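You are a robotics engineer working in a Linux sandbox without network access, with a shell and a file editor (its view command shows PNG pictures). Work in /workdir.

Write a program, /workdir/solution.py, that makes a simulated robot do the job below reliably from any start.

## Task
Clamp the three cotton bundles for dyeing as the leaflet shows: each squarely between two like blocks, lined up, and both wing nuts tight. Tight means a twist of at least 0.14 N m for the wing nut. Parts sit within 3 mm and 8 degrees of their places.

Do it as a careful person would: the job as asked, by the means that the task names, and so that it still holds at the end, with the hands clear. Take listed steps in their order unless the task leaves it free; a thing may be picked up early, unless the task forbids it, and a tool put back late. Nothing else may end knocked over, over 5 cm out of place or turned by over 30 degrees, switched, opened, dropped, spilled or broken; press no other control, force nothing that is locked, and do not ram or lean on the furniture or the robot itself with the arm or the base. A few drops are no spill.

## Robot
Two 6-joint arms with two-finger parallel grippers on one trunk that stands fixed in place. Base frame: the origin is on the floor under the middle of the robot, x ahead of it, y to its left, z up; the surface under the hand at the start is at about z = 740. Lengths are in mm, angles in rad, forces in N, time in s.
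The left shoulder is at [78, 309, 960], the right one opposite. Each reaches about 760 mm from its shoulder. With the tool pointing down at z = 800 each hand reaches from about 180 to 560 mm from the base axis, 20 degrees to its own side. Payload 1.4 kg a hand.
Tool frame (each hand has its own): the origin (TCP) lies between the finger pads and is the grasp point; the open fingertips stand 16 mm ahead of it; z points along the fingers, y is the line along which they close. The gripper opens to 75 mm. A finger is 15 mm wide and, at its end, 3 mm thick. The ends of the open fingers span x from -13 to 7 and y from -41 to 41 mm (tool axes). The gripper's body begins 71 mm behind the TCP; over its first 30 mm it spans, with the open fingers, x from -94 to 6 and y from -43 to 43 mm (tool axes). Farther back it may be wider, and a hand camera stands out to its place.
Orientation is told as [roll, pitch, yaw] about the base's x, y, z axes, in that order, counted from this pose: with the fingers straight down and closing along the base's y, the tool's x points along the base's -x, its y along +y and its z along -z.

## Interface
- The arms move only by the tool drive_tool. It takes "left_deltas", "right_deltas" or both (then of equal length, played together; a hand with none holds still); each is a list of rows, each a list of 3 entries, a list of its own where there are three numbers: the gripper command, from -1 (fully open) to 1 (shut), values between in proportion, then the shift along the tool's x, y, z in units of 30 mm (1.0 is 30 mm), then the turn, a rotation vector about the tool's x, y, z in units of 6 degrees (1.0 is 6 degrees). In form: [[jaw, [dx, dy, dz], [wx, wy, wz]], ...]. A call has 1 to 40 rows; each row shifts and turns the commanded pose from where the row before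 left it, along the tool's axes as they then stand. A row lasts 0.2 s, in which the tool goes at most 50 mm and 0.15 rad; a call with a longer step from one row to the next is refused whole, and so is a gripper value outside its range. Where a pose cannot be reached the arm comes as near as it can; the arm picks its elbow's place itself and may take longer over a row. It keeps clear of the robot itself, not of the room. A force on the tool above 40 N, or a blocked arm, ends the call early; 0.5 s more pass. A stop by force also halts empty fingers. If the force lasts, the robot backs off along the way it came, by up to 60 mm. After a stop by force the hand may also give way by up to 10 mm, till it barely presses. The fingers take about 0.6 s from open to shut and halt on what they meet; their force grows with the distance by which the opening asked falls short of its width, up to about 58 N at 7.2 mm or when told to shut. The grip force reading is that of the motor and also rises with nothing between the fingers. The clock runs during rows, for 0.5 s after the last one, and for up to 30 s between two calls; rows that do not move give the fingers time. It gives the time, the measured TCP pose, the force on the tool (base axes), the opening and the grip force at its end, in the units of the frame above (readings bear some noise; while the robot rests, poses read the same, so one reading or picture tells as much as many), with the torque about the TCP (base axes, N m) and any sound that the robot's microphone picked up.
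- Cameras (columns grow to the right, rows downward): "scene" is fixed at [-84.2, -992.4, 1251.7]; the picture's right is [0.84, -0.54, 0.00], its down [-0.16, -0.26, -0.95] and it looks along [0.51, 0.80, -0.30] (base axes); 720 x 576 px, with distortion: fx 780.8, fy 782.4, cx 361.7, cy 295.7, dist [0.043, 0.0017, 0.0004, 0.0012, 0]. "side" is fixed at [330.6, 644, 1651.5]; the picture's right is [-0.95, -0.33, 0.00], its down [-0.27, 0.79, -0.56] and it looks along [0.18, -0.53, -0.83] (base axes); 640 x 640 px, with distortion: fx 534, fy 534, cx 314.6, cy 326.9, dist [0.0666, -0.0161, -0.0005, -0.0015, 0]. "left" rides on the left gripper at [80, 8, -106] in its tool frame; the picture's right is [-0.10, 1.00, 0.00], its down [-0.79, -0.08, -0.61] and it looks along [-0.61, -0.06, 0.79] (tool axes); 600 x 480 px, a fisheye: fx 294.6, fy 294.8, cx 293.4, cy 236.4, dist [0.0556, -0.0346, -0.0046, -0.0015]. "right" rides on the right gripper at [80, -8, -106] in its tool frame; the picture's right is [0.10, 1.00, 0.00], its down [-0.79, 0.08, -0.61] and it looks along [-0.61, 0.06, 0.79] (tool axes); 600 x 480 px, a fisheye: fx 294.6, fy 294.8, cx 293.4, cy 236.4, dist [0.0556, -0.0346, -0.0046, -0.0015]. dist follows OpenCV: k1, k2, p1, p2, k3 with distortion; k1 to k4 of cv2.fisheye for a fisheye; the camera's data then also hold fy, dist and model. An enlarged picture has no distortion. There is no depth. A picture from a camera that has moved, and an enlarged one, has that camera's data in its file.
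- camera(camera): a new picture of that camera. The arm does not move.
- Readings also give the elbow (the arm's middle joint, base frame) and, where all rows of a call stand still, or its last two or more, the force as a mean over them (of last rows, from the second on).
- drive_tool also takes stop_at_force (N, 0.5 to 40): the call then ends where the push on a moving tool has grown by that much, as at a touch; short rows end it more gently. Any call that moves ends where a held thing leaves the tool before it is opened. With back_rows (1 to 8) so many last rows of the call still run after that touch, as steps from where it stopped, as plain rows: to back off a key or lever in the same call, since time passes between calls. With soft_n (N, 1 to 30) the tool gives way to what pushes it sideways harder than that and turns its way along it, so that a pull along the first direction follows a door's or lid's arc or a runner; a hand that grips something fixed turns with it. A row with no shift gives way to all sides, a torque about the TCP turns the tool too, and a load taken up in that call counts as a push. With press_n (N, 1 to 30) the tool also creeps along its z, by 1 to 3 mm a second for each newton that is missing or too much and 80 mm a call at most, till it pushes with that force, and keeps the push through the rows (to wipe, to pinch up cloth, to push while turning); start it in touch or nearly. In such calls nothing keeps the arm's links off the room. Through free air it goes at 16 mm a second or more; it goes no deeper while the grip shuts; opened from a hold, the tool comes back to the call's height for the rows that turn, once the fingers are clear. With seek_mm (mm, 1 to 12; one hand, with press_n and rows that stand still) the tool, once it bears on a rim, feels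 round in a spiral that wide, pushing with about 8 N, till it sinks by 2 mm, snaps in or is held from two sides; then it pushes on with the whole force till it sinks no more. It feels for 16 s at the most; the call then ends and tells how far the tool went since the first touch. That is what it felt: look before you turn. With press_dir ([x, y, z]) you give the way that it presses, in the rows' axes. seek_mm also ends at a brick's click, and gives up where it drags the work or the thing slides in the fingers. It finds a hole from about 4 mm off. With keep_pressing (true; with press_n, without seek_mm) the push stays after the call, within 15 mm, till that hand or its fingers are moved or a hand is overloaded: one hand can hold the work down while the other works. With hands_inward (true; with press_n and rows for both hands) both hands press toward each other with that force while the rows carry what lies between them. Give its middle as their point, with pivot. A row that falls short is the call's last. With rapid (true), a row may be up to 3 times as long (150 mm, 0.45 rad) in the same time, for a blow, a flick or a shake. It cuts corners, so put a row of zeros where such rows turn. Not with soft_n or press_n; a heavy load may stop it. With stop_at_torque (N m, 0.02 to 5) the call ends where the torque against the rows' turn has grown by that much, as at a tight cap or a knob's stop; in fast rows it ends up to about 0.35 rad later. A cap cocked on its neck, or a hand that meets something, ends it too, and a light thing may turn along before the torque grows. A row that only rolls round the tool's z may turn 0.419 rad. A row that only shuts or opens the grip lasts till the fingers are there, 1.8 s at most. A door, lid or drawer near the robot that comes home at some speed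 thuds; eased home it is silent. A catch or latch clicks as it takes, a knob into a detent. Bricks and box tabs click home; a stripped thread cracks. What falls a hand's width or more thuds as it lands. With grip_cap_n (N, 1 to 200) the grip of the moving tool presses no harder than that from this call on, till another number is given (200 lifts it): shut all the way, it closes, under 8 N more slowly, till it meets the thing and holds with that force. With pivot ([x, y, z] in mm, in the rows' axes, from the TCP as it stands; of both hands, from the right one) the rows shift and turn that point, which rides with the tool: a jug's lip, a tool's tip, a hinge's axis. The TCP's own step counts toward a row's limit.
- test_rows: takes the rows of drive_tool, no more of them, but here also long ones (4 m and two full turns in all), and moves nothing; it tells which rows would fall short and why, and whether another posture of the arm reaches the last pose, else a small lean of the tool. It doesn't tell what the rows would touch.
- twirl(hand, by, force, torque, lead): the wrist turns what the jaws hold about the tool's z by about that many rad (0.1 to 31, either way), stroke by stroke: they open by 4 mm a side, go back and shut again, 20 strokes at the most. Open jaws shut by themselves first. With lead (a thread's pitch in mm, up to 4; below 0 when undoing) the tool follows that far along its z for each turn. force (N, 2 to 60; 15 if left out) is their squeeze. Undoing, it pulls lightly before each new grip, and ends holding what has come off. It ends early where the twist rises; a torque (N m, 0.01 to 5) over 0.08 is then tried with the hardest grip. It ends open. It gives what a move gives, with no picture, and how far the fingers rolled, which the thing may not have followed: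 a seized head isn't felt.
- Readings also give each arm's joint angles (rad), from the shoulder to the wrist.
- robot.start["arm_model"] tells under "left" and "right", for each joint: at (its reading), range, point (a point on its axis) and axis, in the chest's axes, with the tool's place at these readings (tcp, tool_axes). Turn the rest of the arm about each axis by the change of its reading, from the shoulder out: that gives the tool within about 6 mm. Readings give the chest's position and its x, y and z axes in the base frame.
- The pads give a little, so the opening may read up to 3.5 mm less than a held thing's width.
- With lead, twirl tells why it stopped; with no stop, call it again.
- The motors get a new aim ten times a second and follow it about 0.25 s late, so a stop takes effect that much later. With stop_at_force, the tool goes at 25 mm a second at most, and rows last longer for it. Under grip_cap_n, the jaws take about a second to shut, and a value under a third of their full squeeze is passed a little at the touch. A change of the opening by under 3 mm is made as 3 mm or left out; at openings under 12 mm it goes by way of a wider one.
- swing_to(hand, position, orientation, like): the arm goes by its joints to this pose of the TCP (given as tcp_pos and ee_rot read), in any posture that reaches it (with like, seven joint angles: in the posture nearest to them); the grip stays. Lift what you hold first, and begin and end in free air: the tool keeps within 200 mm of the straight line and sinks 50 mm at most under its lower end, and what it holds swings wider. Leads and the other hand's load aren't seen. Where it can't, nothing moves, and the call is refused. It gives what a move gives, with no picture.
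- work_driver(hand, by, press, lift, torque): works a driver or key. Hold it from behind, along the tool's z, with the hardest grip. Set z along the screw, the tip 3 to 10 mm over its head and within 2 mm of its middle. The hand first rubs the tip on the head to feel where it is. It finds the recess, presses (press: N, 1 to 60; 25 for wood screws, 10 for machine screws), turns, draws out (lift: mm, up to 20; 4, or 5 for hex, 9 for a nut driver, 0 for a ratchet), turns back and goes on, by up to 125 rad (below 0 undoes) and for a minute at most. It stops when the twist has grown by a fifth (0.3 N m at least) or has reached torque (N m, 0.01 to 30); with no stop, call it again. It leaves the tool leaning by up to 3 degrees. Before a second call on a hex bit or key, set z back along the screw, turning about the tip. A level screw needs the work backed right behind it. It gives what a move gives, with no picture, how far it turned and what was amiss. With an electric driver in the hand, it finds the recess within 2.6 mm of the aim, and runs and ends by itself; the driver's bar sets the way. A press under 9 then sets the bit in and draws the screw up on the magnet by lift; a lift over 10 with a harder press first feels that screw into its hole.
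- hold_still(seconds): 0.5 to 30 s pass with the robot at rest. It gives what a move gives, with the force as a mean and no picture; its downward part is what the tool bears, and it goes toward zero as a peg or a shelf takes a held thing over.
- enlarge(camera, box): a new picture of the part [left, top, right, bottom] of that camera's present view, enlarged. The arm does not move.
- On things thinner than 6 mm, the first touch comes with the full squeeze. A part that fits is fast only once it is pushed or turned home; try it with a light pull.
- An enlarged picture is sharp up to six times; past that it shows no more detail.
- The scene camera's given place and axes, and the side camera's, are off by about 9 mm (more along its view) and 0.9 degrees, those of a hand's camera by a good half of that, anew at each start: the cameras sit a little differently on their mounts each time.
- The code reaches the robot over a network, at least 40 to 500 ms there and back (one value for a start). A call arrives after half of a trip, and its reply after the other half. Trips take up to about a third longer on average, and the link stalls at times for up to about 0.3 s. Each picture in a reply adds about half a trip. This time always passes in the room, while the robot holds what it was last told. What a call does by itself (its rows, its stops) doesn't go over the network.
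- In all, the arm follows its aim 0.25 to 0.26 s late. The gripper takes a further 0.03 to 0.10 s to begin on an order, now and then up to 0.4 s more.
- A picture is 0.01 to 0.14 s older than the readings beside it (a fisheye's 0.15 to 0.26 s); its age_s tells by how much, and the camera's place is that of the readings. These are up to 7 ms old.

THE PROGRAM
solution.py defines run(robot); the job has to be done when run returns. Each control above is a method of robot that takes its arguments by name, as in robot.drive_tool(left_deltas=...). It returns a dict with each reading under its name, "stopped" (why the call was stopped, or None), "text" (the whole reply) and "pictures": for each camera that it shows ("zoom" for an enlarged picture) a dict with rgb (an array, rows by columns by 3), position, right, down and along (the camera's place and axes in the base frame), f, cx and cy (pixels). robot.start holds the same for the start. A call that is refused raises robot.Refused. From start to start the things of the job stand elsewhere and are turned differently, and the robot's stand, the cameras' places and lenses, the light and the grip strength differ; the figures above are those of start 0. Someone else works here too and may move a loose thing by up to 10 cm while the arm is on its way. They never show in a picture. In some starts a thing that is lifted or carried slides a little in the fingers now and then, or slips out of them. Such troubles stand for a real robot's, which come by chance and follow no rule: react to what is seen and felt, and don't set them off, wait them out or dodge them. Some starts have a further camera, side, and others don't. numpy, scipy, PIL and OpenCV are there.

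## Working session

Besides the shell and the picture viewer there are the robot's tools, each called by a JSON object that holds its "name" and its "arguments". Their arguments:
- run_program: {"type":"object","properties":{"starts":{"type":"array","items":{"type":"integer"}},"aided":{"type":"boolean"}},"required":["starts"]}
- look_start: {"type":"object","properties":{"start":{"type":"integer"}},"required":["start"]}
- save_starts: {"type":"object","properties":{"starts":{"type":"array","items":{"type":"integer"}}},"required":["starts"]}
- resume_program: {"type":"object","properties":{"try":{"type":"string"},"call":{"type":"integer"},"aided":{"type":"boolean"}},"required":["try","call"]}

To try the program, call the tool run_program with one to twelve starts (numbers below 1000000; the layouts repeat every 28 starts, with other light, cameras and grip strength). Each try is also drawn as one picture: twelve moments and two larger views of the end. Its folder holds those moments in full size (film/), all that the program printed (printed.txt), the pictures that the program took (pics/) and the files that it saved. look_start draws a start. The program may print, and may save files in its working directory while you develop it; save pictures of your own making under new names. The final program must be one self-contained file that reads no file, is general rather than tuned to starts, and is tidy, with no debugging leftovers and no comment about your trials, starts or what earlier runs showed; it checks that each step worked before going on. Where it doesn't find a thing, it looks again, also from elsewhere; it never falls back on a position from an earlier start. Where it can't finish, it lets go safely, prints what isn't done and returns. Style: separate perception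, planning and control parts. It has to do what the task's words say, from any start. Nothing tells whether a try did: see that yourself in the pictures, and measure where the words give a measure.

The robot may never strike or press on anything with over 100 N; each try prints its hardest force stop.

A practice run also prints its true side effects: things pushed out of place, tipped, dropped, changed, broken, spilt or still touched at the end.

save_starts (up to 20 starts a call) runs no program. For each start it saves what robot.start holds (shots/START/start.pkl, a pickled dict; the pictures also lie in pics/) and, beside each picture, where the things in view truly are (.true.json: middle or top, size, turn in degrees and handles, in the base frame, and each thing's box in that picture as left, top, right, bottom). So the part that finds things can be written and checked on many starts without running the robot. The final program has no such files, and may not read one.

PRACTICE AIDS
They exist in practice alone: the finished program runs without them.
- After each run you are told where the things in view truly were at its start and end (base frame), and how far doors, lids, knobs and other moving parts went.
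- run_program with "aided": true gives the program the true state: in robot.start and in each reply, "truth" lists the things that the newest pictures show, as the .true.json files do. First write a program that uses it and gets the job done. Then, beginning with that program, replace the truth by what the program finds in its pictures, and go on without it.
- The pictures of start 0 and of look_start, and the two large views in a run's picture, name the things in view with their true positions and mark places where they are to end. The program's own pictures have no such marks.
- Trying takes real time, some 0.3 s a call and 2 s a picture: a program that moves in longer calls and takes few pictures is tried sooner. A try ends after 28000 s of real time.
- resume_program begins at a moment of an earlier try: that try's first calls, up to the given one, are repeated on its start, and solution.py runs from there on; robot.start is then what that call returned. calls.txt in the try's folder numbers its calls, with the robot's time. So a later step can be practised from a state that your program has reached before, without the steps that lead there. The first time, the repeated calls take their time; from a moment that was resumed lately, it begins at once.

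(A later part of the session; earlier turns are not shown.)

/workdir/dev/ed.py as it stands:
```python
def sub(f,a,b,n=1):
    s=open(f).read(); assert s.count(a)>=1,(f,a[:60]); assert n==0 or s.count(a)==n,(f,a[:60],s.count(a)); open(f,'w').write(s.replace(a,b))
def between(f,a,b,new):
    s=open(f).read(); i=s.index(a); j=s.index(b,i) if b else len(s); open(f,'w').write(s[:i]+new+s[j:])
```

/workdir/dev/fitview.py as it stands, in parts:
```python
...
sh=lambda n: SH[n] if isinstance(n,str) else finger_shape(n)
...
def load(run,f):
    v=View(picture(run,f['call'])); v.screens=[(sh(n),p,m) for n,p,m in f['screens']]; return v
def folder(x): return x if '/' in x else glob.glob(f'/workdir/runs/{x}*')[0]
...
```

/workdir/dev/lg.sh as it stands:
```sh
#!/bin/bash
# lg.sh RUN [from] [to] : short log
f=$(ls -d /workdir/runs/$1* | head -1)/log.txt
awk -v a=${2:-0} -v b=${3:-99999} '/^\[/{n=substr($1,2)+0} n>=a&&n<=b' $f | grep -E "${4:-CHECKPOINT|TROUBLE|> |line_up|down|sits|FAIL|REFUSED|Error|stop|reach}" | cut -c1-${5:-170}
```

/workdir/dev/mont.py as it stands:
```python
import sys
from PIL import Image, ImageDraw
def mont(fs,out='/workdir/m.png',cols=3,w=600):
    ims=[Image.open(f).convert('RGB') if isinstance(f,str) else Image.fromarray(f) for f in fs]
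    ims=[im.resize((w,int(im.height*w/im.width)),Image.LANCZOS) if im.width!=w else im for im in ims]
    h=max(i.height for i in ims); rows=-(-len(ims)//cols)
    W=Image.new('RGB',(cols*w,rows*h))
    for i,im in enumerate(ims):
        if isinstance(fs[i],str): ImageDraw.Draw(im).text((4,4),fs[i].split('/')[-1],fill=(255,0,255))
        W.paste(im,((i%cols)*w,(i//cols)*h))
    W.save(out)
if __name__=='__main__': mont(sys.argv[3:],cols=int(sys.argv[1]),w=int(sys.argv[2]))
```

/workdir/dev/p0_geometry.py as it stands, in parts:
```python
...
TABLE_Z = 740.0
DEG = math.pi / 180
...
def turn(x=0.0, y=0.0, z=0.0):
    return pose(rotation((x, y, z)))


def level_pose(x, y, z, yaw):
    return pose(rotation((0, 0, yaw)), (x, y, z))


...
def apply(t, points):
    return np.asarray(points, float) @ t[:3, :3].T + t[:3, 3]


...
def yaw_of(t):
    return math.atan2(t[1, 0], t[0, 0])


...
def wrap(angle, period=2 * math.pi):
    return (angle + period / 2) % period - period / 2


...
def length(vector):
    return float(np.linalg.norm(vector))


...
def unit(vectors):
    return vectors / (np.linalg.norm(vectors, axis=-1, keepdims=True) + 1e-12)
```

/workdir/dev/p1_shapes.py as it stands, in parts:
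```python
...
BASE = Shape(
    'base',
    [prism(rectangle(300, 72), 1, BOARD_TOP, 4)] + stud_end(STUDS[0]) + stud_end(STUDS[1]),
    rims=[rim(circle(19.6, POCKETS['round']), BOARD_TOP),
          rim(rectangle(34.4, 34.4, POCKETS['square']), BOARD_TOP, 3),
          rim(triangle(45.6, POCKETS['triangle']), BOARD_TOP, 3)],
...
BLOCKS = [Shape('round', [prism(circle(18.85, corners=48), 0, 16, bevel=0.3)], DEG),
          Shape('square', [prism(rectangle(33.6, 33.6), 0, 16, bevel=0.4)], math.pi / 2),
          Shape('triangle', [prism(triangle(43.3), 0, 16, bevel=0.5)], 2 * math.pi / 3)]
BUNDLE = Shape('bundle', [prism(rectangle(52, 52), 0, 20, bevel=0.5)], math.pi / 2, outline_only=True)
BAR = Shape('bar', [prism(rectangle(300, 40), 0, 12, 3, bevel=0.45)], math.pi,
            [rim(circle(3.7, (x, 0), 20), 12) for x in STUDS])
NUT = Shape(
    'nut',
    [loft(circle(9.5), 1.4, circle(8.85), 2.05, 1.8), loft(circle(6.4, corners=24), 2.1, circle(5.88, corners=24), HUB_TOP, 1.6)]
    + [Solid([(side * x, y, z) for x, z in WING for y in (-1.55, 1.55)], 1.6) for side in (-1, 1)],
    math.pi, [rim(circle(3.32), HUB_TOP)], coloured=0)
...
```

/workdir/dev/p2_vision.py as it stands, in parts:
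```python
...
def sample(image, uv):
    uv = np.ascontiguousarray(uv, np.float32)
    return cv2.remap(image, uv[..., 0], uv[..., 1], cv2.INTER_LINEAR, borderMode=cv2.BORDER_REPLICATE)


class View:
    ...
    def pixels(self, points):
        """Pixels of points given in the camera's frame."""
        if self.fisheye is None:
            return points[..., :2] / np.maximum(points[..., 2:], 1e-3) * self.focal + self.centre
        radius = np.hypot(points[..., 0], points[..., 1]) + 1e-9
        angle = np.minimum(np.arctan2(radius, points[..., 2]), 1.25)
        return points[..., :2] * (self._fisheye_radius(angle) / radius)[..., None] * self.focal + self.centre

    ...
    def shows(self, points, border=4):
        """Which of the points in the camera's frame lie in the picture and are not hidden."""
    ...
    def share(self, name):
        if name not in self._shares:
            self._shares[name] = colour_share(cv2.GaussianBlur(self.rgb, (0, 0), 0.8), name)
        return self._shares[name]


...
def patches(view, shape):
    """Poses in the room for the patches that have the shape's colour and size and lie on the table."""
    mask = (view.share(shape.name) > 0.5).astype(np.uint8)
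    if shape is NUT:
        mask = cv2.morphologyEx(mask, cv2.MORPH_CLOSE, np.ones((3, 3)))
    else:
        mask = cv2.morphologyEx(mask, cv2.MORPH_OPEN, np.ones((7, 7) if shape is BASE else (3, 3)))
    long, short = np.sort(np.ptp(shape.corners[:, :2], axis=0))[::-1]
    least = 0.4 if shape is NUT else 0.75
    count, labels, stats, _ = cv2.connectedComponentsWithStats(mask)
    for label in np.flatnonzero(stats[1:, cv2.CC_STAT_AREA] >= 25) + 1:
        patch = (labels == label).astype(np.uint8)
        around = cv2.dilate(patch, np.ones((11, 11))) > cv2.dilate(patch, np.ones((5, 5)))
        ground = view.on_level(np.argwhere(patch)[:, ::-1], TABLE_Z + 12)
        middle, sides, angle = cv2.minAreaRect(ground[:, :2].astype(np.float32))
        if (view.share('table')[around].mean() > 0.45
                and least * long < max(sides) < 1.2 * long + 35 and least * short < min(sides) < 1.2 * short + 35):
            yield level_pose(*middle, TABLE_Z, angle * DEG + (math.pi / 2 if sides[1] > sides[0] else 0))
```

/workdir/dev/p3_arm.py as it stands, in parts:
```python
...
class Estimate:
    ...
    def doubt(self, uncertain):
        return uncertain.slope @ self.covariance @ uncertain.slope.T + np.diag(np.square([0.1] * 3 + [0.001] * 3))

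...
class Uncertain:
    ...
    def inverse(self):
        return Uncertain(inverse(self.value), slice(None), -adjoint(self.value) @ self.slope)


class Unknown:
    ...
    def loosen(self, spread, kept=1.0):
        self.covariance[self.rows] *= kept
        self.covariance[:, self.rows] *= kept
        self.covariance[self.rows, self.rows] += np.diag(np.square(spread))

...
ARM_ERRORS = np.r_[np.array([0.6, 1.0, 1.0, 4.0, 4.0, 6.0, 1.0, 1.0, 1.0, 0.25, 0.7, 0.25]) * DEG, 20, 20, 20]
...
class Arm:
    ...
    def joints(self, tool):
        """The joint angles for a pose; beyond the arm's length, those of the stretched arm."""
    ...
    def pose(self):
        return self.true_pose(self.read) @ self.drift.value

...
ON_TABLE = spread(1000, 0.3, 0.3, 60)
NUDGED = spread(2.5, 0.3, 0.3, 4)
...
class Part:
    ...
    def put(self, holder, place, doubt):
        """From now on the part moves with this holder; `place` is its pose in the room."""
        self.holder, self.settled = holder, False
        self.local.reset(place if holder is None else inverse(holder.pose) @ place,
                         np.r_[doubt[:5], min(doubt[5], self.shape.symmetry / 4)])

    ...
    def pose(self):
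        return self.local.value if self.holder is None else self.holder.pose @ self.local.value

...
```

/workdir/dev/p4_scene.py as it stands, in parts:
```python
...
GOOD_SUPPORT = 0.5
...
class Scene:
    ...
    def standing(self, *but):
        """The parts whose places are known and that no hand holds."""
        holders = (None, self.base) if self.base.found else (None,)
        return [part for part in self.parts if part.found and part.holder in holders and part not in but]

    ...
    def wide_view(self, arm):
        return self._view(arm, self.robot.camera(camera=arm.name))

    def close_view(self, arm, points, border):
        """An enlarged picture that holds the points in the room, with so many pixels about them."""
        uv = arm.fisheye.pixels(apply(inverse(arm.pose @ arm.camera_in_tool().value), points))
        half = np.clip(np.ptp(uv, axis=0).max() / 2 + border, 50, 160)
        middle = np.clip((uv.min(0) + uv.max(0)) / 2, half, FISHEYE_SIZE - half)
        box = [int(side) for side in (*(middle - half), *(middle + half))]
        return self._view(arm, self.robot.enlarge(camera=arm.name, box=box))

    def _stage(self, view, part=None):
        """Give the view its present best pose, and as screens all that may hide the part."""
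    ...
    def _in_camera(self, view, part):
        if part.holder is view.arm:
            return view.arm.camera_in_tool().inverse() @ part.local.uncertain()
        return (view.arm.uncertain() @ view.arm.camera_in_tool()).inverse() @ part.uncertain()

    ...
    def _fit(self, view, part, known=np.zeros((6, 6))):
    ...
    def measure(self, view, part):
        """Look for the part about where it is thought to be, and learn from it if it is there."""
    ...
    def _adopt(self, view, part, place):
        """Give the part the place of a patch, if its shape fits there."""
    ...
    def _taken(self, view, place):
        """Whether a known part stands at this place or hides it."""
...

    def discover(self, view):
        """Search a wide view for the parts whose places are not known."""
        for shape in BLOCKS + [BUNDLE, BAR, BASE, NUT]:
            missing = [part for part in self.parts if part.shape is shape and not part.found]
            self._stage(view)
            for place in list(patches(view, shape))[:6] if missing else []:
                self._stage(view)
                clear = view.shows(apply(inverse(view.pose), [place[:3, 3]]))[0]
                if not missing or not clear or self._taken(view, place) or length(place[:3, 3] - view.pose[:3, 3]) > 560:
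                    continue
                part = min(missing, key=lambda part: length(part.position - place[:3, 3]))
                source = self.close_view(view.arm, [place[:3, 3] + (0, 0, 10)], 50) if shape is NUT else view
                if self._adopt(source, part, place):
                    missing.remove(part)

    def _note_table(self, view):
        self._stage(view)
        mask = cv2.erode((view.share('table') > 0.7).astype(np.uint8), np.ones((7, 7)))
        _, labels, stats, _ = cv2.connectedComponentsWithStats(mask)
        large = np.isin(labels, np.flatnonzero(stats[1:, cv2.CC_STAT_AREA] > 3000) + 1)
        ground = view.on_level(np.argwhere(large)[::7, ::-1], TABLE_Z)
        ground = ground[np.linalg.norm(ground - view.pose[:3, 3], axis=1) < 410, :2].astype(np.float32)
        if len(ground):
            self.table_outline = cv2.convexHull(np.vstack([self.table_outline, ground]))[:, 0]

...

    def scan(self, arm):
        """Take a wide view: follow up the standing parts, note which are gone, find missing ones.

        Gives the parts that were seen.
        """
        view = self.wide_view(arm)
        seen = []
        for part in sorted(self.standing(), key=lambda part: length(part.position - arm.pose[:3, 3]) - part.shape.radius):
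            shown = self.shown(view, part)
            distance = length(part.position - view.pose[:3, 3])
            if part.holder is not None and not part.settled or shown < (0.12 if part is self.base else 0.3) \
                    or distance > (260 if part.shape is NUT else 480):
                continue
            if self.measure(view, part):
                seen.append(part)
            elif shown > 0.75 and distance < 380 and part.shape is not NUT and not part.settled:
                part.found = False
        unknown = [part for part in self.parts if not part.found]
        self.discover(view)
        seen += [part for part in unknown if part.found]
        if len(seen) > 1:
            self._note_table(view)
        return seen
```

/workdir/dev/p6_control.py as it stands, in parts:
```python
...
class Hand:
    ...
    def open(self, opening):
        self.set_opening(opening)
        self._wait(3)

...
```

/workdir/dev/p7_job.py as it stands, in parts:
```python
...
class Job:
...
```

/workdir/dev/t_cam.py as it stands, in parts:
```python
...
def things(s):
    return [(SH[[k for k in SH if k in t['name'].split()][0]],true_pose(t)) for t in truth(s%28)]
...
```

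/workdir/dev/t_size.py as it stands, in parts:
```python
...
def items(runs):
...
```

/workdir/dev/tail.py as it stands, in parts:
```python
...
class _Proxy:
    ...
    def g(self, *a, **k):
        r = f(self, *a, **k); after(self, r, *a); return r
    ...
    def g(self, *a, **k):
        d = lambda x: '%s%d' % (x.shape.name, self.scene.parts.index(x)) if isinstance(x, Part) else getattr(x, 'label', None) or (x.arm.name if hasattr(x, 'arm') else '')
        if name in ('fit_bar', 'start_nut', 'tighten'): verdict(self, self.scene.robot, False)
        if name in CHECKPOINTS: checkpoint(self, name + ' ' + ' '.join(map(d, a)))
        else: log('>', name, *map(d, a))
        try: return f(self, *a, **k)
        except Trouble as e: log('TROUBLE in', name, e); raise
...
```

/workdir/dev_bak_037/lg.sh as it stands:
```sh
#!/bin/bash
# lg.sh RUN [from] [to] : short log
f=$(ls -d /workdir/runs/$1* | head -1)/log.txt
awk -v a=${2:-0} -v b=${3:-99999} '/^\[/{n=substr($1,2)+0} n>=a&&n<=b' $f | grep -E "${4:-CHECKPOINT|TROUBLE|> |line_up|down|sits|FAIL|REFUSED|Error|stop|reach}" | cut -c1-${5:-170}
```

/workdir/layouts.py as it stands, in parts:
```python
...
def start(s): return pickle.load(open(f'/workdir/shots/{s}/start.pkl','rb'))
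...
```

```bash
cd /workdir/dev; export OMP_NUM_THREADS=1 OPENBLAS_NUM_THREADS=1; ./lg.sh 043_start46 45 90 'drive|adopt|FAIL' 130 | head -60; cat pics.py; python pics.py 043_start46 $(awk '$1>=48 && $1<=88 && $NF=="camera"{print $1}' ../runs/043_start46/calls.txt | head -12)
```

```text
[47 118s] drive_tool left 5  [409.3, 342.3, 777.5] F [0.5, 0.2, 0.4] T [-0.04, 0.02, -0.01] w 36.5 29.5 
[48 120s] drive_tool left 6 {'stop_at_force': 12} [409.3, 341.8, 771.4] F [-2.29, 0.05, 5.73] T [-0.03, 0.14, 0.0] w 36.5 29.2 
[49 122s] drive_tool left 3  [408.5, 342.6, 770.5] F [-1.64, 0.1, 1.95] T [-0.01, 0.0, -0.03] w 50.5 0.1 
[50 123s] drive_tool left 6  [411.0, 343.1, 813.5] F [0.79, 0.1, -0.82] T [0.03, -0.03, 0.02] w 50.5 0.0 
[51 125s] drive_tool left 4  [412.3, 343.7, 883.1] F [0.75, -0.09, -0.37] T [0.0, -0.02, 0.0] w 50.5 0.0 
[53 129s] drive_tool left 14  [355.2, 166.0, 934.6] F [-0.3, -0.3, 0.78] T [0.01, -0.01, 0.01] w 75.0 0.0 
[55 134s] drive_tool left 17  [299.0, 437.7, 940.9] F [-0.26, 0.08, 0.11] T [-0.02, -0.02, 0.02] w 75.0 0.0 
[56 138s] drive_tool right 17  [375.7, -174.6, 931.7] F [-0.96, -0.03, -0.09] T [-0.03, 0.0, 0.02] w 75.0 0.2 
[58 143s] drive_tool right 17  [321.8, -430.3, 946.5] F [0.36, 0.39, 0.76] T [-0.02, 0.01, -0.02] w 75.0 0.0 
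[59 148s] drive_tool left 21  [470.8, 117.4, 915.3] F [0.25, 0.08, 0.58] T [0.0, -0.03, 0.04] w 75.0 0.1 
[61 154s] drive_tool left 21  [296.8, 432.6, 943.9] F [0.01, 0.14, 0.78] T [-0.02, 0.02, 0.0] w 75.0 0.0 
[62 158s] drive_tool right 20  [484.8, -126.4, 915.7] F [1.24, 0.75, 0.98] T [0.0, -0.01, 0.01] w 75.0 0.1 
[64 164s] drive_tool right 20  [326.6, -429.8, 944.8] F [0.06, 0.18, 0.55] T [-0.01, 0.03, 0.01] w 75.0 0.0 
[65 167s] drive_tool left 13  [430.5, 412.8, 935.9] F [0.37, -0.14, 0.4] T [-0.04, 0.02, 0.01] w 75.0 0.2 
[66 167s]   adopt #160 base 10 FAIL sup 0.42 shown 0.66 d 344 (7.1 9.7 -4.8|1.9 0.5 -6.1) 
[67 172s] drive_tool right 13  [455.6, -409.8, 934.2] F [0.01, -0.39, 0.26] T [-0.02, -0.02, 0.0] w 75.0 0.0 
[69 178s] drive_tool left 22  [314.3, 0.8, 904.7] F [0.31, -0.18, 0.87] T [0.05, -0.01, 0.0] w 75.0 0.0 
[71 184s] drive_tool left 25  [294.4, 431.0, 943.8] F [-0.03, 0.49, 0.64] T [-0.02, 0.0, -0.01] w 75.0 0.0 
[72 189s] drive_tool right 22  [332.8, -14.1, 901.7] F [-0.11, 0.35, 0.75] T [0.01, 0.02, -0.01] w 75.0 0.1 
[74 195s] drive_tool right 23  [319.8, -432.1, 940.8] F [0.75, -0.08, 0.84] T [0.0, 0.0, 0.03] w 75.0 0.0 
[75 198s] drive_tool left 12  [315.9, 299.1, 899.5] F [-0.41, 0.22, 0.82] T [0.01, 0.02, -0.01] w 75.0 0.0 
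[77 202s] drive_tool right 13  [333.3, -307.1, 900.8] F [-0.31, 0.19, 0.57] T [-0.01, -0.02, -0.02] w 75.0 0.1 
[79 206s] drive_tool right 13  [320.7, -434.3, 943.0] F [0.56, -0.15, 0.52] T [0.04, 0.04, 0.03] w 75.0 0.1 
[80 209s] drive_tool left 15  [305.5, 504.6, 901.9] F [-0.29, 0.03, 1.05] T [-0.02, 0.0, -0.01] w 75.0 0.0 
[82 213s] drive_tool right 11  [337.5, -506.7, 902.3] F [0.0, 0.52, 1.02] T [0.02, -0.01, -0.03] w 75.0 0.0 
[84 218s] drive_tool left 18  [534.2, 297.3, 890.3] F [-0.14, 0.01, 0.49] T [-0.01, 0.0, 0.0] w 75.0 0.1 
[86 223s] drive_tool left 18  [293.1, 436.0, 941.8] F [-0.04, 0.31, 0.53] T [0.0, 0.0, -0.02] w 75.0 0.1 
[87 228s] drive_tool right 19  [564.3, -301.4, 886.4] F [0.31, 0.34, 0.6] T [0.0, 0.02, 0.0] w 75.0 0.1 
[89 232s] drive_tool right 18  [319.7, -432.7, 941.6] F [0.31, -0.23, 0.23] T [0.04, -0.03, 0.03] w 75.0 0.0 
[90 236s] drive_tool left 17  [354.6, 159.7, 934.5] F [-0.33, 0.21, 0.51] T [0.01, 0.02, 0.0] w 75.0 0.0 
"""pics.py RUN call... -> m.png"""
from fitview import *
run=folder(sys.argv[1]); ims=[]
for c in map(int,sys.argv[2:]):
    im=picture(run,c)['rgb'].copy(); im=cv2.resize(im,(600,int(600*im.shape[0]/im.shape[1]))); cv2.putText(im,'c%d'%c,(4,22),0,.7,(255,0,0),2); ims.append(im)
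mont(ims,cols=min(3,len(ims)),w=600 if len(ims)<7 else 480)
```

View /workdir/m.png

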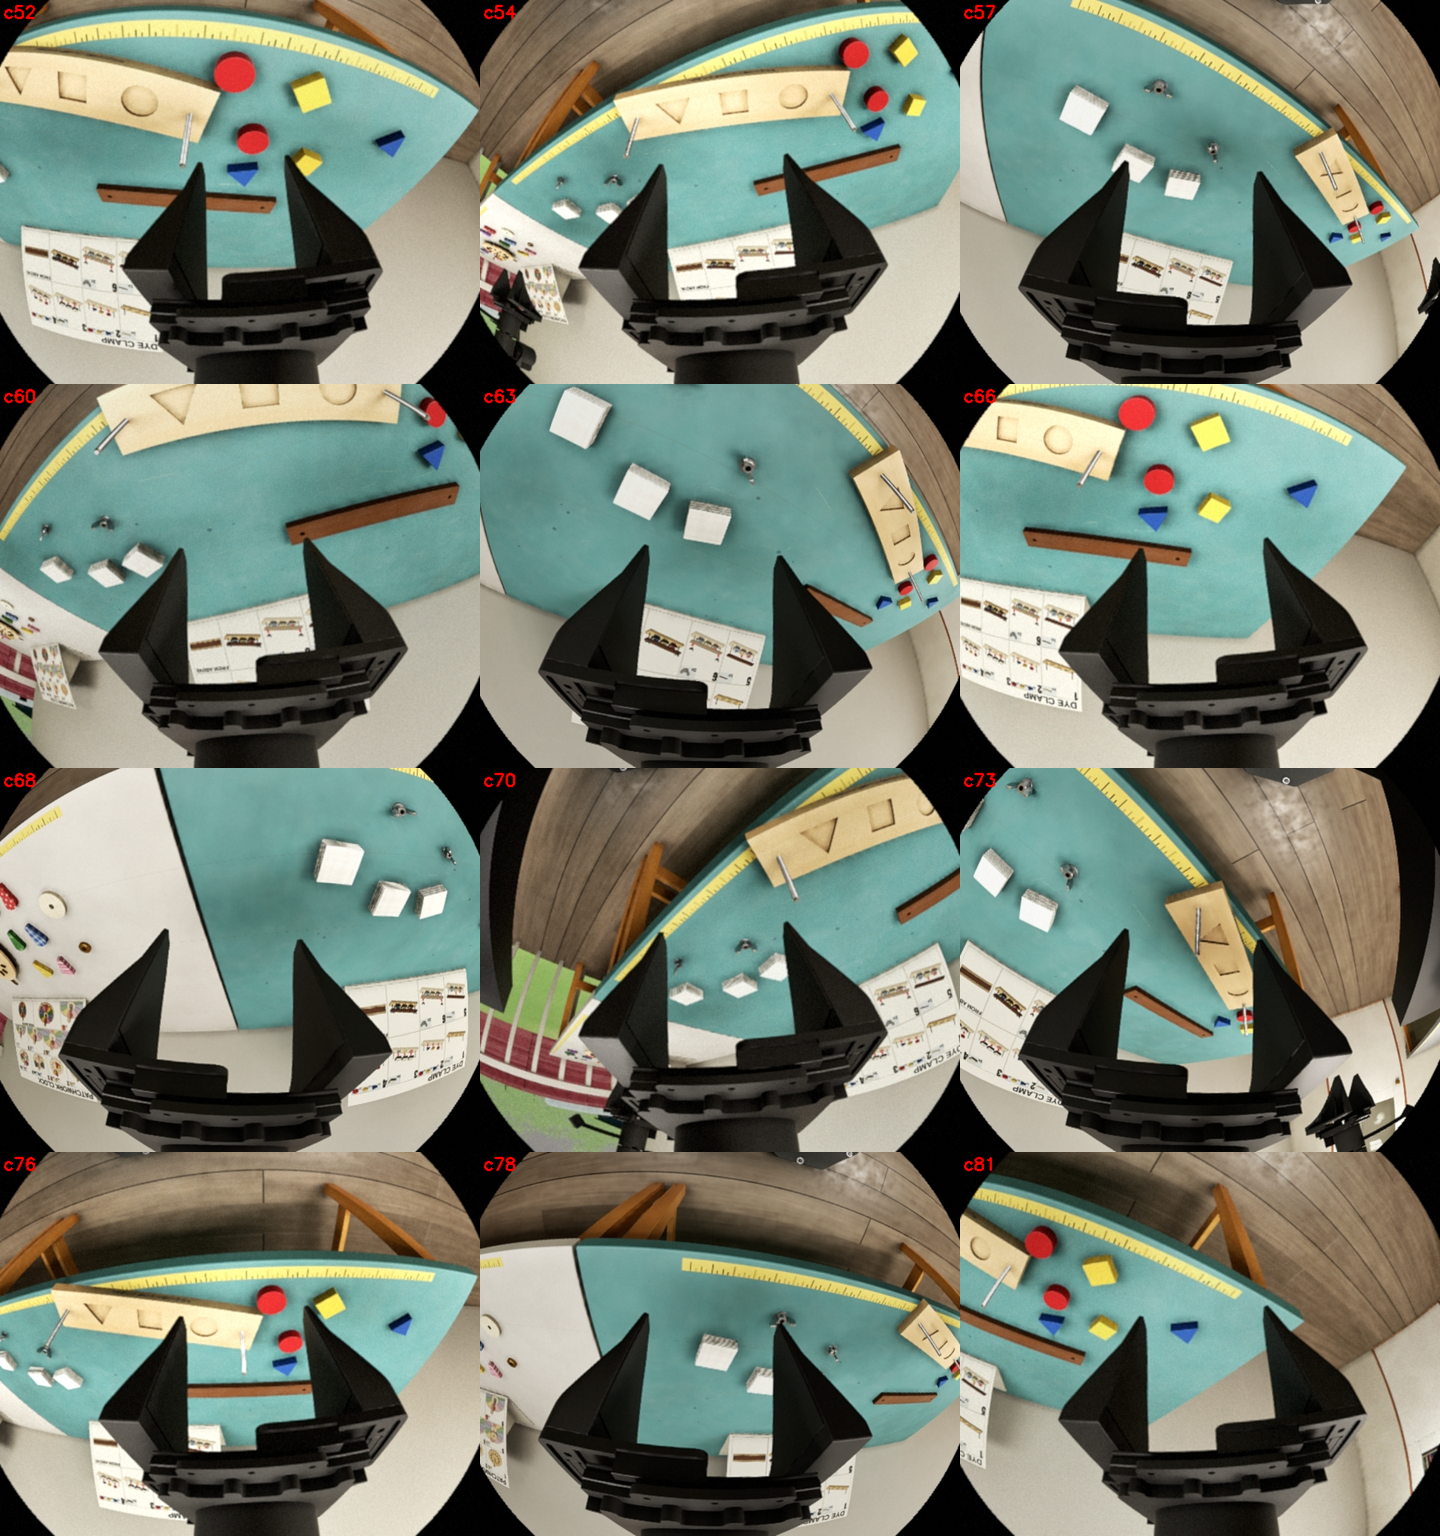

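```bash
cd /workdir/dev; export OMP_NUM_THREADS=1 OPENBLAS_NUM_THREADS=1; rm -rf ../dev_bak_043; cp -r ../dev ../dev_bak_043; cat ed.py; cat > e1.py <<'E'
from ed import *
# long parts by template
s=open('p2_vision.py').read()
s=s.replace('''    mask = (view.share(shape.name) > 0.5).astype(np.uint8)
    if shape is NUT:
        mask = cv2.morphologyEx(mask, cv2.MORPH_CLOSE, np.ones((3, 3)))
    else:
        mask = cv2.morphologyEx(mask, cv2.MORPH_OPEN, np.ones((7, 7) if shape is BASE else (3, 3)))
''','''    mask = (view.share(shape.name) > 0.5).astype(np.uint8)
    mask = cv2.morphologyEx(mask, cv2.MORPH_CLOSE if shape is NUT else cv2.MORPH_OPEN, np.ones((3, 3)))
''')
s+='''

def strips(view, shape):
    """The pose in the room at which a long shape best covers its own colour and has the table about it."""
    def plane(xs, ys, z):
        return np.stack(np.meshgrid(xs, ys, z), -1)[:, :, 0]

    ground, near = plane(np.arange(150, 760, 4), np.arange(-760, 760, 4), TABLE_Z + 12), np.arange(-172, 173, 4)
    points = apply(inverse(view.pose), ground)
    contrast = sample(view.share(shape.name) - view.share('table'), view.pixels(points))
    contrast *= view.shows(points.reshape(-1, 3)).reshape(contrast.shape)
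    options = []
    for yaw in np.arange(0, 180, 3) * DEG:
        distance = shape.solids[0].distance(apply(turn(z=-yaw), plane(near, near, 6)))
        inside, about = distance < 0, np.abs(distance - 13) < 7
        scores = cv2.filter2D(contrast, -1, inside / inside.sum() - about / about.sum(), borderType=cv2.BORDER_CONSTANT)
        options.append((scores.max(), level_pose(*ground.reshape(-1, 3)[scores.argmax(), :2], TABLE_Z, yaw)))
    score, place = max(options, key=lambda option: option[0])
    return [place] if score > 0.9 else []
'''
open('p2_vision.py','w').write(s)
E
python e1.py; cat > t_strip.py <<'E'
from fitview import *
import time
for r in sys.argv[1:]:
    run=folder(r); F=pickle.load(open(run+'/fits.pkl','rb')); out={'base':[],'bar':[]}
    calls={int(l.split()[0]):l.split()[-1] for l in open(run+'/calls.txt') if l.split()[0].isdigit()}
    for nm in out:
      fs=[f for f in F if f['shape']==nm and f['support']>.75 and f['shown']>.55 and calls.get(f['call'])=='camera' and length(f['place'][:3,3])<520]
      for f in fs[:4]+fs[4::max(1,len(fs)//8)]:
        v=load(run,f); v.screens=v.screens[:3]; s=sh(nm); w=v.pose@f['place']
        if w[2,3]>790: continue
        t=time.time(); g=strips(v,s); t=time.time()-t
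        if not g: out[nm].append('%d:-'%f['call']); continue
        c=apply(inverse(v.pose)@g[0],(0,0,12)); c0=apply(f['place'],(0,0,12)); d=length(unit(c)-unit(c0))*length(c0)
        out[nm].append('%d:%.0f/%.0f'%(f['call'],d,abs(wrap(yaw_of(g[0])-yaw_of(w),math.pi))/DEG))
      print(r,nm,*out[nm])
print(t)
E
python t_strip.py 043_start46 043_start45 043_start43 043_start47 039_start32 039_start34 039_start51 039_start30 039_start36
```

```text
def sub(f,a,b,n=1):
    s=open(f).read(); assert s.count(a)>=1,(f,a[:60]); assert n==0 or s.count(a)==n,(f,a[:60],s.count(a)); open(f,'w').write(s.replace(a,b))
def between(f,a,b,new):
    s=open(f).read(); i=s.index(a); j=s.index(b,i) if b else len(s); open(f,'w').write(s[:i]+new+s[j:])
043_start46 base 9:145/16 9:145/16 11:19/2 17:174/18 17:174/18 21:14/2 21:14/2 23:21/2
043_start46 bar 9:10/0 11:19/1 21:9/2 23:4/2 45:- 85:9/1 128:7/2 171:4/2 214:6/2 269:17/1 312:10/1 354:4/2
043_start45 base 7:4/0 7:4/0 10:5/0 12:7/0 20:5/0 79:3/2 181:3/2 272:2/1 290:2/1 313:2/1 331:2/1 354:2/1 379:1/1
043_start45 bar 7:14/3 10:6/0 12:4/0 26:5/0 32:4/0 70:21/6 114:33/3 200:13/3 221:20/3 245:46/3 389:38/0
043_start43 base 2:6/0 9:1/1 11:5/1 15:7/3 17:4/0 68:3/1 80:2/1 159:2/2 236:1/1 249:1/1 265:1/1 284:4/1
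043_start43 bar 9:5/1 11:4/1 13:7/1 17:3/0 21:5/0 48:15/1 100:13/1 126:11/1 175:11/3 211:11/1 236:195/13 306:3/0
043_start47 base 9:2/1 11:5/1 13:186/37 17:14/1 21:4/1 66:3/2 120:9/2 195:4/1 204:4/1 215:28/2 251:5/2
043_start47 bar 9:39/2 11:4/2 17:20/2 35:8/1 38:12/1 55:10/1 123:25/5 211:8/2 231:12/11 254:208/43 276:6/2
039_start32 base 5:18/2 10:5/1 12:14/1 14:10/1 18:1/0 62:15/1 130:17/1 157:14/1 212:25/1 221:2/2 230:2/2 246:15/2 258:15/2
039_start32 bar 10:9/7 12:13/7 14:8/4 73:50/3 209:18/6 243:7/10 252:13/10 261:17/10 274:18/10 284:29/10
039_start34 base 9:3/3 9:3/3 11:6/0 13:8/0 27:3/0 53:5/0 64:7/3 130:4/0 139:5/0 222:4/1 231:6/1
039_start34 bar 13:10/1 21:- 27:11/7 30:- 33:- 50:- 99:27/4 200:4/8 210:5/4 235:10/2 250:28/8 259:28/7
039_start51 base 9:2/1 11:11/2 13:110/1 15:11/6 17:5/3 92:11/1 95:16/1 100:10/1 126:10/3 266:6/3 269:7/2 275:6/3 281:6/3 285:5/2
039_start51 bar 9:3/1 13:18/2 21:7/1 26:18/2 31:16/2 109:6/0 171:4/0 181:3/0 206:- 216:4/0 250:3/0 288:10/0
039_start30 base 12:15/2 14:8/1 18:4/2 22:8/2 28:12/1 38:25/2 85:9/2 155:- 226:8/2 235:9/2 244:9/2
039_start30 bar 38:5/5 40:6/3 46:6/6 54:49/5 68:46/6 97:19/6 109:19/5 182:18/3 194:18/6 213:9/6 232:- 244:- 287:15/0
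039_start36 base 2:1/1 8:2/1 11:74/1 15:6/2 17:6/2 27:2/1 55:5/1 67:0/1 75:1/1 200:2/1 206:1/1 212:4/1 218:1/1
039_start36 bar 15:33/3 17:3/3 44:12/2 55:9/2 121:10/3 159:18/6 231:5/1 250:14/1 323:9/1 396:8/1 507:9/1 580:8/1
1.210639476776123
```

```bash
cd /workdir/dev; export OMP_NUM_THREADS=1 OPENBLAS_NUM_THREADS=1; cat > e2.py <<'E'
from ed import *
sub('p2_vision.py','''    mask = cv2.morphologyEx(mask, cv2.MORPH_CLOSE if shape is NUT else cv2.MORPH_OPEN, np.ones((3, 3)))
''','''    mask = cv2.morphologyEx(mask, cv2.MORPH_CLOSE if shape is NUT else cv2.MORPH_OPEN, np.ones((7, 7) if shape is BASE else (3, 3)))
''')
between('p2_vision.py','def strips(view, shape):',None,'''def strips(view, shape):
    """The pose in the room at which a long shape best covers its own colour, even where that runs on into other things."""
    def plane(xs, ys, z):
        return np.stack(np.meshgrid(xs, ys, z), -1)[:, :, 0]

    ground, near = plane(np.arange(150, 760, 5), np.arange(-760, 760, 5), TABLE_Z + 12), np.arange(-170, 171, 5)
    points = apply(inverse(view.pose), ground)
    contrast = sample(view.share(shape.name) - view.share('table'), view.pixels(points))
    contrast *= view.shows(points.reshape(-1, 3)).reshape(contrast.shape)
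    options = []
    for yaw in np.arange(0, 180, 4) * DEG:
        distance = shape.solids[0].distance(apply(turn(z=-yaw), plane(near, near, 6)))
        inside, about = distance < 0, np.abs(distance - 13) < 7
        scores = cv2.filter2D(contrast, -1, inside / inside.sum() - about / about.sum(), borderType=cv2.BORDER_CONSTANT)
        options.append((scores.max(), level_pose(*ground.reshape(-1, 3)[scores.argmax(), :2], TABLE_Z, yaw)))
    score, place = max(options, key=lambda option: option[0])
    return [place] if score > 0.9 else []
''')
between('p4_scene.py','    def discover(self, view):','    def _note_table','''    def _guesses(self, view, part):
        """Places in the room at which the view may show a missing part."""
        self._stage(view)
        yield from list(patches(view, part.shape))[:6]
        if part.shape in (BASE, BAR) and not part.found:
            self._stage(view, part)
            yield from strips(view, part.shape)

    def discover(self, view):
        """Search a wide view for the parts whose places are not known."""
        for shape in BLOCKS + [BUNDLE, BAR, BASE, NUT]:
            missing = [part for part in self.parts if part.shape is shape and not part.found]
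            for place in self._guesses(view, missing[0]) if missing else []:
                self._stage(view)
                clear = view.shows(apply(inverse(view.pose), [place[:3, 3]]))[0]
                if not missing or not clear or self._taken(view, place) or length(place[:3, 3] - view.pose[:3, 3]) > 560:
                    continue
                part = min(missing, key=lambda part: length(part.position - place[:3, 3]))
                source = self.close_view(view.arm, [place[:3, 3] + (0, 0, 10)], 50) if shape is NUT else view
                if self._adopt(source, part, place):
                    missing.remove(part)

''')
between('p4_scene.py','    def scan(self, arm):',None,'''    def _soundest_first(self, view, parts):
        """The parts in the order in which to measure them.

        While the camera's pose is in doubt, a part that has been moved, or whose twin is taken for it,
        would mislead the estimate; so those go first that lie off their places as most others do.
        """
        if all(np.trace(self.estimate.doubt(self._in_camera(view, part))[:3, :3]) > 7 ** 2 for part in parts):
            fits = {part: self._fit(view, part) for part in parts}
            offsets = {part: unit(fit.place[:3, 3]) - unit(self._in_camera(view, part).value[:3, 3])
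                       for part, fit in fits.items() if fit.support > GOOD_SUPPORT}
            common = np.median([np.zeros(3), *offsets.values()], axis=0)
            return sorted(parts, key=lambda part: length(offsets.get(part, 1.0) - common))
        return sorted(parts, key=lambda part: length(part.position - view.arm.pose[:3, 3]) - part.shape.radius)

    def scan(self, arm):
        """Take a wide view: follow up the standing parts, note which are gone, find missing ones.

        Gives the parts that were seen.
        """
        def distance(part):
            return length(part.position - view.pose[:3, 3])

        view = self.wide_view(arm)
        shown = {part: self.shown(view, part) for part in self.standing() if part.holder is None or part.settled}
        in_view = [part for part in shown if shown[part] > (0.12 if part is self.base else 0.3)
                   and distance(part) < (260 if part.shape is NUT else 480)]
        seen = []
        for part in self._soundest_first(view, in_view):
            if self.measure(view, part):
                seen.append(part)
            elif shown[part] > 0.75 and distance(part) < 380 and part.shape is not NUT and not part.settled:
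                part.found = False
        unknown = [part for part in self.parts if not part.found]
        self.discover(view)
        seen += [part for part in unknown if part.found]
        if len(seen) > 1:
            self._note_table(view)
        return seen

    def forget(self):
        """Doubt what has been learnt of the arms, and where things stand on the table."""
        for arm in self.arms:
            arm.errors.loosen(0.5 * ARM_ERRORS)
        for part in self.standing():
            if part.holder is None and not any(other.holder is part for other in self.parts):
                part.put(None, part.pose, ON_TABLE)
                part.found = False
        self.base.local.loosen(5 * NUDGED)
''')
E
python e2.py; grep -n "stretch\|EASY_REACH" p*.py t_plan.py
```

```text
p3_arm.py:136:        """The joint angles for a pose; beyond the arm's length, those of the stretched arm."""
p5_plan.py:35:EASY_REACH = 475.0
p5_plan.py:330:    def stretch(arm, base_pose):
p5_plan.py:333:        return max(max(radii) - EASY_REACH, 260 - min(radii))
p5_plan.py:337:        return min(self.scene.arms, key=lambda arm: self.stretch(arm, self.scene.base.pose))
p5_plan.py:347:            stretch = min(self.stretch(arm, goal) for arm in self.scene.arms)
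p5_plan.py:348:            if stretch < -8:
p5_plan.py:351:                options.append((np.linalg.norm(ends, axis=1).mean() + 100 * twist + 2 * max(0, stretch + 25), goal))
p7_job.py:210:        if self.planner.stretch(self.planner.builder(), self.base.pose) <= leeway:
p7_job.py:214:            arm = min(self.scene.arms, key=lambda arm: self.planner.stretch(arm, path[-1]))
t_plan.py:30:    a=pl.builder(); st=pl.stretch(a,b.pose); out+=['stretch',int(st)]
t_plan.py:34:        for p in way: bring(pl,p,min(sc.arms,key=lambda a:pl.stretch(a,path[-1])),out,[(BASE,q) for q in path])
```

```bash
cd /workdir/dev; export OMP_NUM_THREADS=1 OPENBLAS_NUM_THREADS=1; python - <<'E'
from lib import *
from layouts import start
s=start(0); m=s['arm_model']['left']
print([ (j['at'],j['range']) for j in m['joints']] if 'joints' in m else m)
class R: pass
r=R(); r.start=s; job=Job(r); a=job.scene.arms[0]; print(a.joints(a.read), s['left_joint angles'])
E
cat t_plan.py
```

```text
{'at': [-0.46496, 0.08325, 0.0, 1.73137, 1.32069, 1.57952, -0.46164], 'range': [[-2.58309, 3.01942], [-1.53589, 2.05949], [0.0, 0.0], [0.03491, 3.05433], [-1.53589, 1.53589], [0.03491, 3.10669], [-2.05949, 2.05949]], 'point': [[60.0, 300.0, -40.9], [77.9, 308.9, 0.0], [77.9, 308.9, 0.0], [97.5, 318.8, 263.1], [322.9, 431.9, 262.2], [358.7, 449.8, 188.5], [323.4, 432.5, 152.9]], 'axis': [[0.0, 0.0, -1.0], [-0.4484, 0.8938, 0.0], [0.0, 0.0, 0.0], [-0.4484, 0.8938, 0.0], [-0.4484, 0.8938, 0.0], [0.8938, 0.4484, 0.0064], [-0.0018, -0.0107, 0.9999]], 'slides': [False, False, False, False, False, False, False], 'tcp': [279.7, 433.7, 21.8], 'tool_axes': [[-1.0, -0.0034, -0.0019], [-0.0035, 0.9999, 0.0107], [0.0018, 0.0107, -0.9999]]}
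[ 0.47  0.08  1.49  1.56  0.01 -0.46] [-0.464, 0.084, 0.0, 1.731, 1.321, 1.58, -0.461]
from lib import *
from layouts import truth,start
import time
class R: pass
def make(s):
    r=R(); r.start=start(s); sc=Scene(r); T=truth(s); P=[]
    for t in T:
        n=t['name']; k=[k for k in('round','square','triangle','bundle','bar','base','nut') if k in n]
        if not k: continue
        p=[p for p in sc.parts if p.shape.name==k[0] and not p.found][0]; p.put(None,true_pose(t),NUDGED); p.found=True
    for a in sc.arms:
        v=View(r.start['pictures'][a.name]); v.arm=a; sc._note_table(v)
    pts=np.vstack([apply(p.pose,p.shape.corners)[:,:2] for p in sc.parts if p.found])
    o=np.vstack([sc.table_outline,pts]); lo,hi=o.min(0),o.max(0); sc.table_depth=pts[:,0].max()+25
    sc.table_outline=np.float32([(lo[0]+8,lo[1]),(850,lo[1]),(850,max(hi[1],lo[1]+1100)),(lo[0]+8,max(hi[1],lo[1]+1100))])
    return sc,[t for t in T if 'leaflet' in t['name']]
def bring(pl,p,a,out,kept=(),goal=None):
    t0=time.time(); m=pl.relay(p,a,goal,kept)
    if m:
        if p.shape is BAR: out.append('bar>%s%s%d'%(m.arm.name[0],m.goal[:2,3].astype(int),yaw_of(m.goal)/DEG)+'(%.0fs)'%(time.time()-t0))
        p.put(None,m.goal,NUDGED); return True
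    d=pl.drag(p,a)
    if d:
        arm,tools=d; step=(apply(tools[-1],(0,0,16))-apply(tools[0],(0,0,16)))*(1,1,0)
        out.append('%s~%s%s tilt%d roll%d(%.0fs)'%(p.shape.name,arm.name[0],step[:2].astype(int),tilt_of(tools[0])/DEG,arm.joints(tools[0])[5]/DEG,time.time()-t0))
        p.put(None,shift(*step)@p.pose,NUDGED); return True
    out.append('STUCK '+p.shape.name+'(%.0fs)'%(time.time()-t0)); return False
def play(sc,out):
    pl=Planner(sc); b=sc.base
    a=pl.builder(); st=pl.stretch(a,b.pose); out+=['stretch',int(st)]
    if st>0:
        path,way=pl.base_move()
        if path is None: out+=['NO BASE MOVE']; return
        for p in way: bring(pl,p,min(sc.arms,key=lambda a:pl.stretch(a,path[-1])),out,[(BASE,q) for q in path])
        m=pl.stud_grasp(path); out+=['->',(path[-1]-b.pose)[:2,3].astype(int),int(wrap(yaw_of(path[-1])-yaw_of(b.pose))/DEG),[p.shape.name for p in way],m.arm.name if m else 'NO STUD']
        b.put(None,path[-1],NUDGED); a=pl.builder()
    out+=[a.name,'|']; rel=0
    for sl in leaflet_slots():
        for n in range(5):
            ps=[p for p in sc.standing() if p.shape is sl.shape and p.holder is None]
            ms=[(m,p) for p in ps for m in [pl.direct(p,b.pose@sl.place)] if m]
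            if ms: p=min(ms,key=lambda o:o[0].cost)[1]; break
            p=min(ps,key=lambda p:min(x.polar(p.position)[1] for x in sc.arms)); rel+=1
            if not bring(pl,p,a,out,(),b.pose@sl.place): break
        else: out.append('LOOP '+sl.label)
        p.put(b,b.pose@sl.place,NUDGED)
    out.append('moves %d'%rel)
if __name__=='__main__':
  for s in map(int,sys.argv[1:]) if sys.argv[1:] else range(28):
    t0=time.time(); sc,lf=make(s); out=[s]; play(sc,out)
    print(*out,'%.0fs'%(time.time()-t0),flush=True)
```

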